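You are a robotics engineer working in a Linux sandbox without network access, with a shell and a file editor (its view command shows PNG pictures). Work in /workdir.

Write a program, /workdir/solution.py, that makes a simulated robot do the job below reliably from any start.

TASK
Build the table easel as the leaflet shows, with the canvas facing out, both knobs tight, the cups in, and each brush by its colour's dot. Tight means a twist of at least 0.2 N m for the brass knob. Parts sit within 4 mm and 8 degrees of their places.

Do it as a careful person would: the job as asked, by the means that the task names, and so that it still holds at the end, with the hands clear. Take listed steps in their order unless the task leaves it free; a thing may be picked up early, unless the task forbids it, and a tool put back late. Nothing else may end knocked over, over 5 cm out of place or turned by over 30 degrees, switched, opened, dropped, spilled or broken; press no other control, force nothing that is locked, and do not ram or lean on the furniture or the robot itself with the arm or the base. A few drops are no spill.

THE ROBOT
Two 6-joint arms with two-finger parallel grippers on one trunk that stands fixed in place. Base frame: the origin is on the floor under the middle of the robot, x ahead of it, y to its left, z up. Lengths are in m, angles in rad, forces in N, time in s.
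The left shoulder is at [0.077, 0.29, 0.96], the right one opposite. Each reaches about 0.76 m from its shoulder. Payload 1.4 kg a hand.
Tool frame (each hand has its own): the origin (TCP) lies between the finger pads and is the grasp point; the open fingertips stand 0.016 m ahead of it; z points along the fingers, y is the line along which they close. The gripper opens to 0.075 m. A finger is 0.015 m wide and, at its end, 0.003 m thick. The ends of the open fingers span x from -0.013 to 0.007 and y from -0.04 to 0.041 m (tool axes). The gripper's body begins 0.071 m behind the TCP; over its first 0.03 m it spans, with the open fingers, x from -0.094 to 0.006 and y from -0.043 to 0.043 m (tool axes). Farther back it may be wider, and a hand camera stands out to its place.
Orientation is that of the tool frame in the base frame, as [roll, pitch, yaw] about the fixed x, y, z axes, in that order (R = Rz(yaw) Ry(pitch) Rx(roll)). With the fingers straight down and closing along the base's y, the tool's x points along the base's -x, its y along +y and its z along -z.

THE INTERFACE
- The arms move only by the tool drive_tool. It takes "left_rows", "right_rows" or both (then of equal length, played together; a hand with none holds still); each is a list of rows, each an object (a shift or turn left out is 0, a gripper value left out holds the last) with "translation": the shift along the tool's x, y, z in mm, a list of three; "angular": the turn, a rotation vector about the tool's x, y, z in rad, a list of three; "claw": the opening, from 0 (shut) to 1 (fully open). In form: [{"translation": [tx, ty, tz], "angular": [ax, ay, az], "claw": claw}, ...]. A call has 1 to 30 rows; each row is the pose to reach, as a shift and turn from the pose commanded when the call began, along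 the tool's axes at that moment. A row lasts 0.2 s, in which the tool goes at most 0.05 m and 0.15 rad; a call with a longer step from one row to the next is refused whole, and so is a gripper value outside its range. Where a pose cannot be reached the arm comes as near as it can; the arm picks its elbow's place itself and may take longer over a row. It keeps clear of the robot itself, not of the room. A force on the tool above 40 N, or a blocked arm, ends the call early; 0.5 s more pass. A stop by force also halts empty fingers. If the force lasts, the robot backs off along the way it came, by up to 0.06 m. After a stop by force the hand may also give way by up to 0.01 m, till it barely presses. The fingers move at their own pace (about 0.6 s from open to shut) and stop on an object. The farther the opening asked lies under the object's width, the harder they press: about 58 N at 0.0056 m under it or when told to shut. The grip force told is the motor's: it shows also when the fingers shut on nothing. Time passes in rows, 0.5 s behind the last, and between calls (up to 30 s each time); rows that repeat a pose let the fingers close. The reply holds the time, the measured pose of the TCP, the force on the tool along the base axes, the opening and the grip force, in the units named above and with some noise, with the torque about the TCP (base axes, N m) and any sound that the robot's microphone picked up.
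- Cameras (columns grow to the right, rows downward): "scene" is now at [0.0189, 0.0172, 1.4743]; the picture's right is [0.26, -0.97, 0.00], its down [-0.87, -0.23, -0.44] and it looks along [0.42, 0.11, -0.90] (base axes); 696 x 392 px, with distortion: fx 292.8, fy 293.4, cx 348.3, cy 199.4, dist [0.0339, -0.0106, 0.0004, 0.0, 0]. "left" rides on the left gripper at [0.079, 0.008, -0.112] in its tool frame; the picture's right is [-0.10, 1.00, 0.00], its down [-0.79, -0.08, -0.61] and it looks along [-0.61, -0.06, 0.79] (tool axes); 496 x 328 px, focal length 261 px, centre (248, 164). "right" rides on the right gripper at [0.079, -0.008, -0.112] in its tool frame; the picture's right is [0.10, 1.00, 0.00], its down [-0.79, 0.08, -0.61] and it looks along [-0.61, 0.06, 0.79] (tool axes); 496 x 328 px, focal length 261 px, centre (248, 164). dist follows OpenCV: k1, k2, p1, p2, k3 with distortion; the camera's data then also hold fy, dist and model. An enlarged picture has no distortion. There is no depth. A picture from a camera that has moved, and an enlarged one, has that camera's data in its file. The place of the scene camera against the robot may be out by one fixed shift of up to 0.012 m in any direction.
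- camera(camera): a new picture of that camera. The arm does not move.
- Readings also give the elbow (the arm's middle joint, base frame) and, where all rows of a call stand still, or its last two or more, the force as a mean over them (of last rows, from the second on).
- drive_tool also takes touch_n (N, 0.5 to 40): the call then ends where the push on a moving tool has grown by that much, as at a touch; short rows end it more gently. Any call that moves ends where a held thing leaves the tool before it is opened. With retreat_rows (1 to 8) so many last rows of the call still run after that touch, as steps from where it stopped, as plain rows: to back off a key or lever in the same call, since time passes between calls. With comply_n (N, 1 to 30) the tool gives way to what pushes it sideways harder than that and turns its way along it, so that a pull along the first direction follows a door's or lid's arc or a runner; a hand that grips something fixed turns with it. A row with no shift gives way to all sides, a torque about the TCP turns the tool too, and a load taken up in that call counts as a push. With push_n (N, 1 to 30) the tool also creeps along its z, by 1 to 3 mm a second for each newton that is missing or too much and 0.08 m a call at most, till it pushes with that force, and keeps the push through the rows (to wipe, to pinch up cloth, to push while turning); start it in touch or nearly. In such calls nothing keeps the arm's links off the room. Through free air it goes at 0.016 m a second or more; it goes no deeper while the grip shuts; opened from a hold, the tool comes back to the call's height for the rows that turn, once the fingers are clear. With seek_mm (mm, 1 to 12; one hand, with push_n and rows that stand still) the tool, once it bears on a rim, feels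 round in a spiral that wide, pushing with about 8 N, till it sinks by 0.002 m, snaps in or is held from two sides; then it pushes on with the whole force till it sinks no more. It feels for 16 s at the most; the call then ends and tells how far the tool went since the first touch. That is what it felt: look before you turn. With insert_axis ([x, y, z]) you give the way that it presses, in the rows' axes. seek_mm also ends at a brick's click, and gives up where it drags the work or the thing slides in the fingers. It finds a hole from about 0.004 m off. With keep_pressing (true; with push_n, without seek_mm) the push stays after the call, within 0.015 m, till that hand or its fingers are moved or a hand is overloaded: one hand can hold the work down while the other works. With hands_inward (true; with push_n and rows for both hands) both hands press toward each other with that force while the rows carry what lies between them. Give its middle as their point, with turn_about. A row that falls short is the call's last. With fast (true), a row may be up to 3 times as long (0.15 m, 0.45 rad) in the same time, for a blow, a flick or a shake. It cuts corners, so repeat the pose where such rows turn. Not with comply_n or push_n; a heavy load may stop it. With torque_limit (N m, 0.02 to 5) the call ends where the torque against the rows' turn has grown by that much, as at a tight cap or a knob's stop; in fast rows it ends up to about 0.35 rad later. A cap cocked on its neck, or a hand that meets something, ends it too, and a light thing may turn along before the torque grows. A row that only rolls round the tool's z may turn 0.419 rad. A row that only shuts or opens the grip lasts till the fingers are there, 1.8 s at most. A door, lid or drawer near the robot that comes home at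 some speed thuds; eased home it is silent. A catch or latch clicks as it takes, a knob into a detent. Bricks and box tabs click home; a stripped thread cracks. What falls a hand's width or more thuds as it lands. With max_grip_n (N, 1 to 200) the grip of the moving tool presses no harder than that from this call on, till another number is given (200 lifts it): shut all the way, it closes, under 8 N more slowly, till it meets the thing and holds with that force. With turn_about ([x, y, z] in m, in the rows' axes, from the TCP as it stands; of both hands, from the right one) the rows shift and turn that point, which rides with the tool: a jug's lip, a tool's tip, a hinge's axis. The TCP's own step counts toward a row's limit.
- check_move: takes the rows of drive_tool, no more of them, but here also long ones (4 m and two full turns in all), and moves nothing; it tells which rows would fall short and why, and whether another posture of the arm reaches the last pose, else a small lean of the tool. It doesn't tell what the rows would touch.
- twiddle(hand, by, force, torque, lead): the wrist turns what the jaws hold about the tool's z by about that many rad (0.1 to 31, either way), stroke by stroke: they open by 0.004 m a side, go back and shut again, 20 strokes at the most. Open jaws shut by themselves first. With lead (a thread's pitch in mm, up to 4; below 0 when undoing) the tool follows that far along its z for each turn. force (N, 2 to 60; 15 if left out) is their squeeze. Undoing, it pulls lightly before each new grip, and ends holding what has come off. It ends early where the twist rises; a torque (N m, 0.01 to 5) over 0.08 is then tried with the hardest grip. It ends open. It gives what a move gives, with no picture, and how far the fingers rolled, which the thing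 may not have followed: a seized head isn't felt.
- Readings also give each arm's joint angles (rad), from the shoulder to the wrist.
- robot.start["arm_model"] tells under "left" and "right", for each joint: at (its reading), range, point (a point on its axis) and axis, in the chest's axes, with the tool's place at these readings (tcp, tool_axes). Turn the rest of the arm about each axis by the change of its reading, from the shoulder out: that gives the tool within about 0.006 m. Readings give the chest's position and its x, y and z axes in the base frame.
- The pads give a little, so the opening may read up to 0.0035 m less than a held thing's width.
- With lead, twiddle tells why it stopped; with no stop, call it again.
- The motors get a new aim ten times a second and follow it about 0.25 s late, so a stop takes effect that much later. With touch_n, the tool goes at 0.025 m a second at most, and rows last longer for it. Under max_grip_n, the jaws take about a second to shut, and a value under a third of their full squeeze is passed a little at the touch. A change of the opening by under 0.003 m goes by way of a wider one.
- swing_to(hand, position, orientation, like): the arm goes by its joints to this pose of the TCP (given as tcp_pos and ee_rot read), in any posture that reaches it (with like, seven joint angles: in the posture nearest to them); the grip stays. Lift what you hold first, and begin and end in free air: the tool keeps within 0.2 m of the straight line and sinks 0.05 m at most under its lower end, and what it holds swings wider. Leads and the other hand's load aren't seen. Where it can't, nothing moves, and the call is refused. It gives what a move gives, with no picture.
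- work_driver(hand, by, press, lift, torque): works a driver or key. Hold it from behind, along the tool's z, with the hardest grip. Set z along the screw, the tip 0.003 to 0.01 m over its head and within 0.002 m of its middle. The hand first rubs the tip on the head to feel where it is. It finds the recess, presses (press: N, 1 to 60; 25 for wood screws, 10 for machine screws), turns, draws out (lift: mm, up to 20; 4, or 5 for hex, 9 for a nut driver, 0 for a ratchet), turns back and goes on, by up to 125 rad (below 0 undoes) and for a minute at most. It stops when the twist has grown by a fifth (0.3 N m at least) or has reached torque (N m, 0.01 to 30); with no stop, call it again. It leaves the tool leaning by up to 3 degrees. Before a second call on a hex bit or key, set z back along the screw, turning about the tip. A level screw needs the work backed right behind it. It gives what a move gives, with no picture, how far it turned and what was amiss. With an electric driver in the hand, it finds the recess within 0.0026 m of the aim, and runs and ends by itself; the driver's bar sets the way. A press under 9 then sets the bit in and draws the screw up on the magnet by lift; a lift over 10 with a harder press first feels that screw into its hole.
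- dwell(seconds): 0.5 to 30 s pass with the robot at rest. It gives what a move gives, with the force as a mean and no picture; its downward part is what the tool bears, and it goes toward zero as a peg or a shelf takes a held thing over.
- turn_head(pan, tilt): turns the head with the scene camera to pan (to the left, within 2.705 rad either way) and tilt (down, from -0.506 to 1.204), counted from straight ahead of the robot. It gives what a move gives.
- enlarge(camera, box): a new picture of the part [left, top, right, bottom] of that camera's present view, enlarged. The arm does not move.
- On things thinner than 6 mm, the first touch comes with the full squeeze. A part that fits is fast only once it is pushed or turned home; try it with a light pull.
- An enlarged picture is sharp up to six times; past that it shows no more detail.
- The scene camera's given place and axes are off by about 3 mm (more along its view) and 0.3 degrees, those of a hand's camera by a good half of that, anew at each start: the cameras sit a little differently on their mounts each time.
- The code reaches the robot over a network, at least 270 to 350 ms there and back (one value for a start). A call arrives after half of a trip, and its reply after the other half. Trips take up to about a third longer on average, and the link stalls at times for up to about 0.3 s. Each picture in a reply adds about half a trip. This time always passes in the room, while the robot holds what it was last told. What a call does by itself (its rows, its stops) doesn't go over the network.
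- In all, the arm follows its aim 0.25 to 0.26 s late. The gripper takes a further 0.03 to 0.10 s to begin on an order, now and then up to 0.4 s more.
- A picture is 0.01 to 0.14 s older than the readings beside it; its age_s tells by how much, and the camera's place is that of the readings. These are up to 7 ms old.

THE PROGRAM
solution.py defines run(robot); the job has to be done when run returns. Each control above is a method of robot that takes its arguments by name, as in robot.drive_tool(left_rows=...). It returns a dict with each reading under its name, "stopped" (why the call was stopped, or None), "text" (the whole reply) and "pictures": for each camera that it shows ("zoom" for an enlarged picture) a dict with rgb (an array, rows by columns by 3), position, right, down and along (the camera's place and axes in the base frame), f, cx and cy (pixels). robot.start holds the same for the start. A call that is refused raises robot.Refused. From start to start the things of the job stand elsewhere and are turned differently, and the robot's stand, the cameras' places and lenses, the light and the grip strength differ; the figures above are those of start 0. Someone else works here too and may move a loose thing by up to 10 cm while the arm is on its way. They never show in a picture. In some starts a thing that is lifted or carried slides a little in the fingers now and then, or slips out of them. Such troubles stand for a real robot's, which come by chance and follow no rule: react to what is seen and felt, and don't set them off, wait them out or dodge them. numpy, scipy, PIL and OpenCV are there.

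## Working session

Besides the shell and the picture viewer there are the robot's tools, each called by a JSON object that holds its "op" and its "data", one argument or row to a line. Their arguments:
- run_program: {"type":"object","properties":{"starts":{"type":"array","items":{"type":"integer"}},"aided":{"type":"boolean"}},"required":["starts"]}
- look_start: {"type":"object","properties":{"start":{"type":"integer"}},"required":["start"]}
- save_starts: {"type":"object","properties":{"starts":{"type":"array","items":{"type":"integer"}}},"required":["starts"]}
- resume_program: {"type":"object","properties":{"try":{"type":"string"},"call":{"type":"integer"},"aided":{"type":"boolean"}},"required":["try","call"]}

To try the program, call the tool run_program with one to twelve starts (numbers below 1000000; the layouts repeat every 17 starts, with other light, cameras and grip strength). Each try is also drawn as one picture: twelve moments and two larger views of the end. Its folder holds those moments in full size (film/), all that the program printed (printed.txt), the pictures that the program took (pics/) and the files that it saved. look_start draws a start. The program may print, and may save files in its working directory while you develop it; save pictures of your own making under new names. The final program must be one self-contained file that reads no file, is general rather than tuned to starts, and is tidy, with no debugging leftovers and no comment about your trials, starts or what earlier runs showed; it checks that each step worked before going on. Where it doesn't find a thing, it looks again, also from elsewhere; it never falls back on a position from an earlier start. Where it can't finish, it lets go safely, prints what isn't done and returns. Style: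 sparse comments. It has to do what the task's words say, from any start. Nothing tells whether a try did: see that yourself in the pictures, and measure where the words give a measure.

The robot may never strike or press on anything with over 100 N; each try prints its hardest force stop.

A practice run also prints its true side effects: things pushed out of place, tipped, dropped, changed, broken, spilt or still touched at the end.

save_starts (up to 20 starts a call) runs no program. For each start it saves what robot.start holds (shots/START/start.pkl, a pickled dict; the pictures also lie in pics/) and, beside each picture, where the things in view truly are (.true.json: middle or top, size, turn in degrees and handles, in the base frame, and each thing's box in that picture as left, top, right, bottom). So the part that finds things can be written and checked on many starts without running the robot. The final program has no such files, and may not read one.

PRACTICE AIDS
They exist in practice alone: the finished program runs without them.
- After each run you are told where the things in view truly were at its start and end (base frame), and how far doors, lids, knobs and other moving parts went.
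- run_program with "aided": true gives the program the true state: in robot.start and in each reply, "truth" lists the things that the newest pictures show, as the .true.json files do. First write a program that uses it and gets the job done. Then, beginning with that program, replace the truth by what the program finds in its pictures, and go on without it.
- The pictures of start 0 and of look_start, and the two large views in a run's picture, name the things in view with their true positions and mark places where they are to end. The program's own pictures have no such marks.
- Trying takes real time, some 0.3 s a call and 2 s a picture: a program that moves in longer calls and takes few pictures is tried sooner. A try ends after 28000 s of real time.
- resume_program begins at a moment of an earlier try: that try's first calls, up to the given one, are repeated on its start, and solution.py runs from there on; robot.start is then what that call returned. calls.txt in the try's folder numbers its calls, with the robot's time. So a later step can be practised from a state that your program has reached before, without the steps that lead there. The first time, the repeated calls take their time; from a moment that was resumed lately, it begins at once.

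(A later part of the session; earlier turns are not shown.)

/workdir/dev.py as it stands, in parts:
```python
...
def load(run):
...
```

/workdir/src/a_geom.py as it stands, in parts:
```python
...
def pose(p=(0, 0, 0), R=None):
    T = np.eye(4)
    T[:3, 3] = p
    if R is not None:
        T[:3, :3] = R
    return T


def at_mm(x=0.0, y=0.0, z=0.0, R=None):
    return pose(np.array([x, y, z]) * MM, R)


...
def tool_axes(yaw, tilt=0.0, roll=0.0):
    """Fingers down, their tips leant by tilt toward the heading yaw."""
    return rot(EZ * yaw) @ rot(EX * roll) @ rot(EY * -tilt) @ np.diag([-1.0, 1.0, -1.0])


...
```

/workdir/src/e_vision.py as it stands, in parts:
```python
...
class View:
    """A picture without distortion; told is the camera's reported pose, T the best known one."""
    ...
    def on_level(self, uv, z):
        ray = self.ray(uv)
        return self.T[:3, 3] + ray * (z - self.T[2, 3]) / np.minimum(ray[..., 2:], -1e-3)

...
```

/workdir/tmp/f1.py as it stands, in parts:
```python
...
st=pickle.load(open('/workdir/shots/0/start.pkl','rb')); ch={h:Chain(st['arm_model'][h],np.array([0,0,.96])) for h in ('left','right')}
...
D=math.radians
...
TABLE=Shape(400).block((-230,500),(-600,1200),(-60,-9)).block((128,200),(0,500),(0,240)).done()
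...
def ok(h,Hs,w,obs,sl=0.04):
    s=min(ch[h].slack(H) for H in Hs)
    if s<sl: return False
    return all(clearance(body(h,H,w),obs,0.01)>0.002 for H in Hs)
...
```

```bash
cd /workdir && cat runs/008_start0/log.txt; cut -d']' -f1,2 runs/008_start30/log.txt
```

```text
0 [ 1 -4  1  1 -1 -1] [-0.2  0.1  0.7] [ 0.6 -0.3  0.3] [-0.04 -0.13 -0.31 -0.15 -0.01 -0.  ] 
ramp4 [ 3  0  5 -8  0 -1] [ 0.2  0.8 -1. ] [-0.6 -0.4  0.5] [-0.19 -0.09  0.01  0.07 -0.07 -0.01] 
ramp8 [ 3  2  0 -1  3  0] [ 0.4  1.2 -0.5] [ 0.8 -0.6  0. ] [-0.13 -0.11 -0.36 -0.22 -0.06 -0.01] 
ramp12 [ 5  6 -3  1 -2  3] [ 0.5  0.9 -1. ] [-0.8  0.6 -0.2] [ 0.1   0.17  0.42  0.24  0.   -0.02] 
ramp20 [ 3  8  4 -8  2  3] [-0.3  1.2 -3.1] [-0.3 -0.6  0.3] [-0.23 -0.09 -0.07 -0.01 -0.13 -0.01] 
ramp30 [ 3  8  2 -4  3  3] [-0.3  1.6 -2.4] [-0.6 -0.4  0.6] [-0.17 -0.13 -0.    0.07 -0.08  0.  ] 
ramp26 [  1   2   4 -12  -1  -1] [ 1.1 -0.1 -1. ] [-1.6  0.9 -0.7] [ 0.13  0.38  0.84  0.44  0.06 -0.04] 
ramp22 [ 0 -1  0 -8 -3 -2] [ 1.8 -1.1  0.6] [-0.6  0.3 -1.2] [ 0.02  0.37  0.53  0.18  0.02 -0.02] 
ramp18 [-2 -4  3 -8 -5 -2] [ 0.9 -1.9  0.7] [ 0.2 -0.2 -0.2] [-0.01  0.02 -0.05 -0.06  0.    0.02] 
ramp10 [-2 -2 -2 -1 -6 -2] [ 0.9 -1.8  1.3] [ 0.9  0.1 -0.3] [ 0.08  0.03 -0.2  -0.15  0.04 -0.03] 
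ramp0 [ -2   1  -1 -10  -1  -4] [ 2.1 -1.6  0.6] [-0.8  1.4 -1.2] [ 0.35  0.43  0.76  0.33  0.17 -0.05] 
dith [ 1  2 -1 -1  2  0] [ 0.5  0.6 -0.3] [1.2 0.6 0.6] [ 0.29 -0.26 -0.49 -0.25  0.17 -0.03] 
dith [ 1  0 -1  3  0 -4] [-0.4  0.7  0.1] [-0.2 -0.9 -0.4] [-0.3   0.07  0.03 -0.04 -0.14  0.03] 
dith [-1  4 -1 -5  0  3] [ 0.8 -0.9 -0.7] [-0.1  0.6  0.6] [ 0.14 -0.14 -0.05  0.04  0.1  -0.06] 
dith [-1  5 -3  1  2  3] [ 0.5 -0.4 -0.4] [ 0.7 -0.2  0.4] [ 0.02 -0.18 -0.37 -0.19  0.04  0.01] 
dith [-2  1 -3  8  2  4] [-1.  -0.1  0. ] [ 0.6 -0.2  0.8] [ 0.04 -0.3  -0.46 -0.2   0.04  0.04] 
dith [ 0 -1  4 -5  0  0] [-0.4  0.2 -0.8] [ 0.5 -0.6  0.2] [-0.13 -0.1  -0.28 -0.14 -0.07  0.02] 
dith1 [ 1 -1 -2 -1 -2  0] [ 0.9 -0.5  0.9] [-0.9  0.5 -1.2] [ 0.05  0.45  0.71  0.32  0.02 -0.04] 
dith1 [-2  4 -6 -1  2 -4] [ 1.6 -0.7  0.5] [-0.4  0.5  0.9] [ 0.07 -0.22 -0.07  0.05  0.07 -0.06] 
dith1 [-3  3  1  0  1 -1] [-0.6 -0.4 -0.9] [-0.4 -0.1  0.6] [-0.09 -0.14 -0.04  0.04 -0.02 -0.02] 
dith1 [ 0  6 -4 -4  2  0] [ 1.7 -0.4 -0.4] [-1.7  0.1 -0.6] [-0.14  0.33  0.75  0.41 -0.06 -0.02] 
dith1 [ 0  2 -3  2 -2  2] [ 0.6 -0.4  0.3] [0.  0.3 0.3] [ 0.09 -0.06 -0.03  0.02  0.07 -0.02] 
dith1 [-3  1 -4  4  1  2] [ 0.3 -0.9  0.7] [ 0.   0.1 -0.7] [0.07 0.2  0.2  0.04 0.02 0.04] 
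down [ 0  3  0  0 -1  1] [-0.5 -0.2 -1. ] [-0.4  0.6  1.1] [ 0.13 -0.22 -0.06  0.1   0.08 -0.04] 
down [-1  2  4 -8  0 -1] [ 0.1 -0.4 -1.2] [ 2.2 -0.4  1. ] [ 0.13 -0.52 -1.09 -0.58  0.08  0.06] 
down [ 0  4  3 -7  0  4] [ 0.3 -0.2 -1.4] [-0.1  0.5  0.7] [ 0.13 -0.13 -0.05  0.06  0.08 -0.04] 
down [ 2  4 -1 -4 -5 -6] [ 0.6 -0.3 -0.9] [-0.2  0.5  1. ] [ 0.18 -0.23 -0.12  0.05  0.11  0.01] 
down [ 2  2  4 -5 -3 -4] [-0.3  0.4 -1.3] [ 0.2 -0.4  1.5] [-0.06 -0.43 -0.51 -0.14 -0.04  0.06] 
z80 [ 3  4  0 -1 -4 -1] [-0.1  0.3 -1.1] [-0.4 -0.1  1.6] [-0.03 -0.45 -0.33 -0.05  0.01  0.03] 
z60 [ 1  7  4 -9 -3  0] [-0.8  0.  -2.7] [-0.1 -0.6  1.4] [-0.16 -0.43 -0.4  -0.12 -0.08  0.05] 
z40 [ 0  5  3 -8 -3  2] [-0.2 -0.4 -1.7] [-0.2 -0.8  1.1] [-0.27 -0.32 -0.28 -0.08 -0.12  0.03] 
z20 [-4  9  0 -6 -1  6] [-0.6 -1.4 -2.3] [-0.1 -0.5  1.9] [-0.15 -0.54 -0.42 -0.12 -0.07  0.03] 
z10 [-3 10 -6 -1 -1  5] [ 0.6 -1.6 -1.6] [-1.1  0.3  1.8] [-0.04 -0.33  0.11  0.13  0.02 -0.05] 
z5 [-2  6 -4  1 -2  5] [ 0.2 -1.3 -1. ] [0.2 0.1 1.2] [ 0.03 -0.42 -0.34 -0.15  0.04  0.  ] 
z0 [-1  5 -4  2 -3  4] [ 0.3 -1.2 -0.7] [-0.1 -0.   1.2] [-0.03 -0.29 -0.15 -0.02  0.02 -0.02] 
z-5 [ -1  19   0 -16  -3   3] [-0.4 -0.7 -4.6] [-1.7  0.6  6.3] [ 0.03 -1.5  -0.45 -0.03  0.04  0.02] 
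z-10 [  0  39   2 -37  -2   5] [-0.4 -0.5 -9.3] [-6.   1.5 13.7] [-0.14 -2.81  0.03  0.46  0.06 -0.03] 
z-15 [ -1  60   0 -54  -2   5] [ -0.4  -0.9 -14. ] [-7.8  1.7 21.8] [-0.2  -4.84 -0.76  0.3   0.17  0.01] 
z-20 [  1  80   1 -76  -7   5] [ -0.5  -1.1 -18.8] [-11.2   2.5  27.5] [-0.28 -5.71 -0.21  0.82  0.22 -0.07] 
z-25 [  6  92   1 -94 -17   4] [  1.   -1.6 -21.2] [-13.7   3.1  33. ] [-0.36 -6.8  -0.09  0.98  0.3  -0.1 ] 
z-25 [  6  92   1 -94 -17   5] [  1.   -1.6 -21.2] [-13.9   2.9  32.8] [-0.4  -6.71  0.01  1.04  0.28 -0.07] 
z-15 [  5  58   0 -53 -16   7] [ -0.4  -1.1 -13.8] [-8.5  1.9 21. ] [-0.25 -4.39 -0.21  0.57  0.19 -0.08] 
z-5 [  5  18  -3 -10 -15   8] [-0.5 -1.3 -4.4] [-3.1 -0.7  6.7] [-0.49 -1.43 -0.13  0.15 -0.11  0.03] 
z5 [  5  -7  -9  10 -10   5] [ 2.8 -1.6  2.9] [ 0.8 -0.9 -2.8] [-0.21  0.6   0.07 -0.06 -0.09 -0.01] 
z30 [ -3   1 -13  13  -2   6] [ 1.8 -2.5  1.7] [-0.7 -0.3 -1.6] [-0.09  0.53  0.57  0.22 -0.04  0.05] 
0 [0 2 1 2 2 2] [-0.8  0.6 -0.9
ramp4 [2 4 0 3 0 0] [-0.7  1.  -1.3
ramp8 [ 4  4  2 -1  0  2] [-0.6  1.4 -1.9
ramp12 [ 2  1  4 -4  2  3] [-0.2  1.  -1.1
ramp20 [ 3  1  4  3 -2 -1] [-2.   1.5 -1.7
ramp30 [1 5 0 5 5 6] [-1.1  1.4 -1.4
ramp26 [ 0 -3  1 -1  1  1] [0.3 0.  0.6
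ramp22 [-4 -2 -4  3  0  2] [ 0.5 -1.6  1.4
ramp18 [-6 -5  0 -4  4  0] [ 1.2 -1.8  1.9
ramp10 [-2 -8 -1 -3 -1 -4] [ 1.6 -1.3  2.7
ramp0 [-1  1 -3 -2 -1 -4] [ 1.4 -1.1  0.9
dith [ 1  1 -1  1  4 -1] [0.4 0.8 0. 
dith [-2  2 -2  1  4  3] [ 0.4 -0.1 -0. 
dith [ 1  0 -2  0  0 -4] [0.9 0.4 0.6
dith [-2  1 -2  3  2  2] [-0.2 -0.5  0.1
dith [-2 -1  0  0  1  1] [-0.2 -0.5  0.2
dith [-3  0 -3  1  3  3] [ 0.7 -1.1  0.8
dith1 [ 2  2 -1 -8 -1 -2] [ 2.  -0.3  0.2
dith1 [ 2 -1  3 -7 -5 -1] [ 0.8 -0.3 -0.1
dith1 [-3  2 -7  3 -3  1] [ 1.1 -1.9  1.1
dith1 [-3  0 -4  1  1  2] [ 0.9 -1.1  1. 
dith1 [ 3 -2  0  1  0 -1] [0.4 0.9 0.6
dith1 [-2  2 -2  0  0  0] [ 0.2 -0.8 -0. 
down [ 0  2  1 -1 -3 -4] [-0.6 -0.2 -1. 
down [-4 10 -3 -3  3 -2] [ 0.7 -1.  -1.6
down [ 1  5  2 -5  0  0] [ 0.2  0.2 -1.6
down [ 1  3  4 -7  1  0] [-0.2  0.6 -1.8
down [ 2  1  7 -8 -1 -3] [-0.9  0.8 -2. 
z80 [ 0  7  0 -4 -2 -3] [ 0.1 -0.3 -1.8
z60 [ 1  9  1 -6  0 -4] [ 0.   0.4 -2.4
z40 [ 1  7  1 -8 -1 -5] [ 0.1  0.3 -1.8
z20 [ 1  7  1  1 -1 -4] [-1.7  0.8 -2.3
z10 [  2  41   3 -24  -1  -3] [ -2.8   1.6 -10.9
z5 [  3  36  12   5 -16  -2] [-12.9   3.5 -14.1
z0 [ 3 17 12 27 -8 -1] [-14.1   5.5  -9.9
z-5 [ 3 22 11 31 -7 -2] [-15.6   6.2 -11.5
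z-10 [ 3 43 11 14 -7 -2] [-15.6   6.3 -16.3
z-15 [ 4 62 13 -8 -7 -2] [-15.7   6.4 -21. 
z-20 [  5  80   9  -9 -10  -2] [-17.5   7.1 -25.6
z-25 [  5 104  12 -28 -13   1] [-19.9   7.6 -32.2
z-25 [  5 103  12 -27 -13   1] [-19.8   7.6 -32.1
z-15 [  4  94   6 -14 -11   2] [-17.7   6.5 -29.1
z-5 [  5  95   1 -12 -12   1] [-15.3   5.7 -28.4
z5 [  5  93   2 -14 -11   2] [-14.    5.4 -27.7
z30 [  4  94   8 -19 -10   4] [-13.    4.9 -29. 
```

```bash
cd /workdir
cat > tmp/f4.py <<'E'
from f1 import *
U=SHAPES['upright']
v=View(st['pictures']['scene'],'scene')
for z in (.88,.9): print(v.on_level([[158,228],[597,333],[127,340],[352,380]],z))
for kx,ky in Ks:
    K=pose([kx,ky,.749]); fixed=[(s,K) for s in [TABLE,MAT,BASE]+RACKS]
    p=[(U,K@at_mm(0,y,3)) for y in POSTS]
    print('K',kx,ky)
    for n,zf,w,xb in (('brace',28,31.8,15.9),('ledge',63,43.6,15.8),('clamp',175,45.8,15.8),('rail',208,27.7,13.9)):
      for h in ['left']:
       out=[]
       for side in (1,-1):
        cnt=0
        for roll in (0,4,8,12,16,20,24):
          r=[]
          for tilt in range(-70,31,5):
           for y in (-40,-30,-20,-10,0,10,20,30,40):
            R=rot(EY*-D(roll))@rot(EX*D(tilt))@tool_axes(side*math.pi/2)
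            W=w*math.cos(D(roll))+11.8*math.sin(D(roll)); Rr=rot(EY*-D(roll))
            pt=np.array([xb,y,11.8])-Rr[:,0]*W/2+Rr[:,2]*(16*math.cos(D(tilt))+5.5*abs(math.sin(D(tilt)))-7)
            G=at_mm(*pt,R)
            if ok(h,[K@at_mm(0,0,z,rot(EY*-D(e)))@G for z,e in [(238,15),(212,14),(195,5)]+[(z,4) for z in np.linspace(190,zf+20,6)]+[(zf,3)] if z>=zf],W*MM+.008,fixed+p,0.03): r.append((tilt,y));break
          if r: out.append(f's{side} {roll}:{r[0]}..{r[-1]}'); cnt+=1
          if cnt==2: break
       print('  ',n,' '.join(out))
E
cd tmp; OMP_NUM_THREADS=1 python f4.py
```

```text
[[ 0.1266  0.4689  0.88  ]
 [ 0.1513 -0.4236  0.88  ]
 [-0.0821  0.4081  0.88  ]
 [-0.0368 -0.0052  0.88  ]]
[[ 0.123   0.4537  0.9   ]
 [ 0.1468 -0.4087  0.9   ]
 [-0.0787  0.395   0.9   ]
 [-0.0349 -0.0044  0.9   ]]
K 0.37 0.15
   brace s-1 8:(-25, 10)..(0, 40) s-1 12:(-30, 0)..(-5, 40)
   ledge s1 0:(-70, 40)..(-55, 40) s1 4:(-65, 40)..(-55, 40) s-1 4:(-25, 10)..(0, 40) s-1 8:(-35, -10)..(0, 40)
   clamp s1 0:(-70, 30)..(15, 30) s1 4:(-70, 30)..(15, 40) s-1 0:(-70, -30)..(20, -20) s-1 4:(-70, -30)..(25, -20)
   rail s1 0:(-70, 20)..(15, 30) s1 4:(-70, 30)..(15, 40) s-1 0:(-70, -40)..(15, 20) s-1 4:(-70, -40)..(25, 40)
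K 0.42 0
   brace s-1 8:(-30, 0)..(-5, 40) s-1 12:(-35, -10)..(-15, 20)
   ledge s1 0:(-55, 40)..(-55, 40) s1 4:(-55, 40)..(-55, 40) s-1 4:(-25, 10)..(0, 40) s-1 8:(-40, -10)..(-5, 40)
   clamp s1 0:(-55, 40)..(-25, 40) s1 4:(-55, 40)..(-25, 40) s-1 0:(-70, -30)..(-5, 10) s-1 4:(-70, -30)..(5, 40)
   rail s1 0:(-55, 40)..(-25, 40) s1 4:(-55, 40)..(-25, 40) s-1 0:(-70, -40)..(-10, 40) s-1 4:(-70, -40)..(-5, 30)
K 0.47 0
   brace s-1 8:(-30, 0)..(-5, 40) s-1 12:(-35, -10)..(-10, 30)
   ledge s1 0:(-60, 40)..(-55, 40) s1 4:(-60, 40)..(-55, 40) s-1 4:(-25, 10)..(-5, 40) s-1 8:(-40, -10)..(0, 40)
   clamp s1 0:(-60, 40)..(-15, 40) s1 4:(-60, 30)..(-15, 40) s-1 0:(-70, -30)..(-15, 20) s-1 4:(-70, -30)..(-5, 40)
   rail s1 0:(-60, 40)..(-15, 30) s1 4:(-60, 30)..(-15, 30) s-1 0:(-70, -40)..(-25, 20) s-1 4:(-70, -40)..(-15, 40)
K 0.47 0.15
   brace s1 4:(0, -40)..(10, -30) s1 8:(0, -40)..(5, -40) s-1 8:(-25, 10)..(0, 40) s-1 12:(-25, 10)..(0, 40)
   ledge s1 0:(-70, 40)..(10, -30) s1 4:(-65, 40)..(10, -30) s-1 4:(-25, 10)..(0, 40) s-1 8:(-35, -10)..(0, 40)
   clamp s1 0:(-70, 30)..(20, 30) s1 4:(-70, 30)..(25, 30) s-1 0:(-70, -30)..(15, 40) s-1 4:(-70, -30)..(15, -10)
   rail s1 0:(-70, 20)..(5, 30) s1 4:(-70, 30)..(15, 30) s-1 0:(-70, -40)..(-5, 30) s-1 4:(-70, -40)..(10, 40)
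K 0.52 0
   brace s-1 8:(-30, 0)..(-20, 20) s-1 12:(-35, -10)..(-10, 30)
   ledge s1 0:(-65, 40)..(-55, 40) s1 4:(-65, 40)..(-55, 40) s-1 8:(-40, -10)..(-20, 20) s-1 12:(-40, -10)..(-10, 30)
   clamp s1 0:(-65, 40)..(-10, 40) s1 4:(-65, 40)..(-5, 40) s-1 0:(-70, -30)..(-30, 40) s-1 4:(-70, -30)..(-25, 20)
   rail s1 0:(-65, 40)..(-20, 40) s1 4:(-65, 30)..(-15, 30) s-1 0:(-70, -40)..(-45, 10) s-1 4:(-70, -40)..(-35, 30)
K 0.52 0.1
   brace s1 4:(0, -40)..(0, -40) s1 8:(0, -40)..(0, -40) s-1 8:(-25, 10)..(0, 40) s-1 12:(-25, 10)..(-5, 40)
   ledge s1 0:(-70, 40)..(-55, 40) s1 4:(-65, 40)..(0, -40) s-1 4:(-25, 10)..(0, 40) s-1 8:(-35, -10)..(0, 40)
   clamp s1 0:(-70, 30)..(0, 30) s1 4:(-70, 30)..(10, 30) s-1 0:(-70, -30)..(-15, 20) s-1 4:(-70, -30)..(0, 40)
   rail s1 0:(-70, 20)..(-20, -40) s1 4:(-70, 30)..(-5, 10) s-1 0:(-70, -40)..(-35, -10) s-1 4:(-70, -40)..(-20, 20)
K 0.57 0
   brace s-1 16:(-35, -10)..(-30, 0) s-1 20:(-35, -10)..(-20, 20)
   ledge s1 0:(-65, 40)..(-55, 40) s1 4:(-65, 40)..(-55, 40) s-1 12:(-40, -10)..(-35, -10) s-1 16:(-45, -20)..(-25, 10)
   clamp s1 0:(-65, 30)..(-35, 30) s1 4:(-70, 40)..(-25, 40) s-1 0:(-70, -30)..(-55, 0) s-1 4:(-70, -30)..(-45, 30)
   rail s1 0:(-65, 30)..(-50, 0) s1 4:(-70, 40)..(-40, 30) s-1 0:(-70, -40)..(-65, -20) s-1 4:(-70, -40)..(-60, -20)
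```

```bash
cd /workdir && cat runs/007_start5/calls.txt | tr '\n' ';'; grep -v "^z\|^d\|^r" runs/008_start30/log.txt; grep stop runs/008_start30/log.txt; python - <<'E'
import sys; sys.path.insert(0,'/workdir')
from dev import *
C=load('7_5'); print([(c[0],c[2].get('time_s')) if isinstance(c[2],dict) else c for c in C])
print({k:v for k,v in C[7][2]['pictures']['zoom'].items() if k!='rgb'}); print({k:v for k,v in C[8][2]['pictures']['zoom'].items() if k!='rgb'})
for n in range(17):
    s=pickle.load(open(f'shots/{n}/start.pkl','rb')); print(n,s['left_tcp_pos'],s['right_tcp_pos'],s['head pan, tilt'],end=' | ')
E
```

```text
1 0.9 s drive_tool;2 3.3 s swing_to;3 4.4 s drive_tool;4 6.3 s swing_to;5 7.7 s turn_head;6 8.1 s camera;7 8.7 s enlarge;8 9.2 s enlarge;9 9.7 s enlarge;10 10.2 s enlarge;11 10.7 s enlarge;12 12.8 s swing_to;13 14.7 s swing_to;14 15.1 s camera;15 15.6 s enlarge;16 16.1 s camera;17 16.6 s enlarge;0 [0 2 1 2 2 2] [-0.8  0.6 -0.9] [-0.5  0.1  0.3] [-0.02 -0.03  0.1   0.09 -0.03  0.01] 
z-25 [  5 104  12 -28 -13   1] [-19.9   7.6 -32.2] [ 0.8 -0.4  1.1] [-0.01 -0.5  -0.61 -0.28 -0.    0.05] stopped in row 2 (right hand): the force on the tool passed its limit at 40 N (the readings are from after the stop); the commanded pose is now the measured one
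[('start', 0.0), ('drive_tool', 0.9), ('swing_to', 3.3), ('drive_tool', 4.4), ('swing_to', 6.3), ('turn_head', 7.7), ('camera', None), ('enlarge', None), ('enlarge', None), ('enlarge', None), ('enlarge', None), ('enlarge', None), ('swing_to', 12.8), ('swing_to', 14.7), ('camera', None), ('enlarge', None), ('camera', None), ('enlarge', None)]
{'position': array([0.0299, 0.0075, 1.4828]), 'right': array([ 0.0984, -0.9951,  0.    ]), 'down': array([-0.8368, -0.0828, -0.5412]), 'along': array([ 0.5386,  0.0533, -0.8409]), 'f': 768.0, 'cx': 589.7, 'cy': 203.2, 'age_s': 0.115}
{'position': array([0.0299, 0.0075, 1.4828]), 'right': array([ 0.0984, -0.9951,  0.    ]), 'down': array([-0.8368, -0.0828, -0.5412]), 'along': array([ 0.5386,  0.0533, -0.8409]), 'f': 768.0, 'cx': 107.5, 'cy': 203.2, 'age_s': 0.114}
0 [0.3068, 0.131, 0.992] [0.2527, -0.4748, 0.991] [0.26, 1.117] | 1 [0.2722, 0.0243, 0.9929] [0.2857, -0.3025, 0.9925] [0.044, 1.058] | 2 [0.2694, 0.0438, 0.9931] [0.3115, -0.2415, 0.9928] [-0.061, 0.923] | 3 [0.2627, 0.0722, 0.993] [0.2277, -0.4969, 0.9921] [0.201, 0.883] | 4 [0.2714, 0.0338, 0.9932] [0.2884, -0.2689, 0.9924] [0.12, 1.045] | 5 [0.2714, 0.0336, 0.9933] [0.2827, -0.2768, 0.9929] [0.026, 1.047] | 6 [0.3071, 0.1281, 0.9927] [0.308, -0.1269, 0.9926] [0.284, 1.161] | 7 [0.3162, 0.1091, 0.9929] [0.2578, -0.4709, 1.0217] [0.136, 1.073] | 8 [0.2721, 0.0225, 0.9931] [0.3338, -0.2102, 0.9923] [0.045, 1.066] | 9 [0.2482, 0.112, 1.0236] [0.2672, -0.4523, 0.9909] [0.417, 1.201] | 10 [0.2693, 0.0463, 1.0146] [0.306, -0.2492, 0.993] [-0.066, 1.045] | 11 [0.3117, 0.1197, 0.993] [0.2523, -0.4758, 1.0211] [0.281, 0.873] | 12 [0.272, -0.0079, 0.9934] [0.307, -0.2478, 0.993] [-0.368, 1.061] | 13 [0.272, 0.0265, 0.9931] [0.2205, -0.507, 0.9919] [0.204, 0.894] | 14 [0.2582, 0.0848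, 0.9932] [0.2538, -0.4745, 0.992] [0.056, 1.009] | 15 [0.2592, 0.0805, 0.9932] [0.3341, -0.2114, 0.9927] [0.024, 1.012] | 16 [0.274, 0.0054, 0.9933] [0.2007, -0.5195, 0.9925] [0.054, 1.073] | 
```

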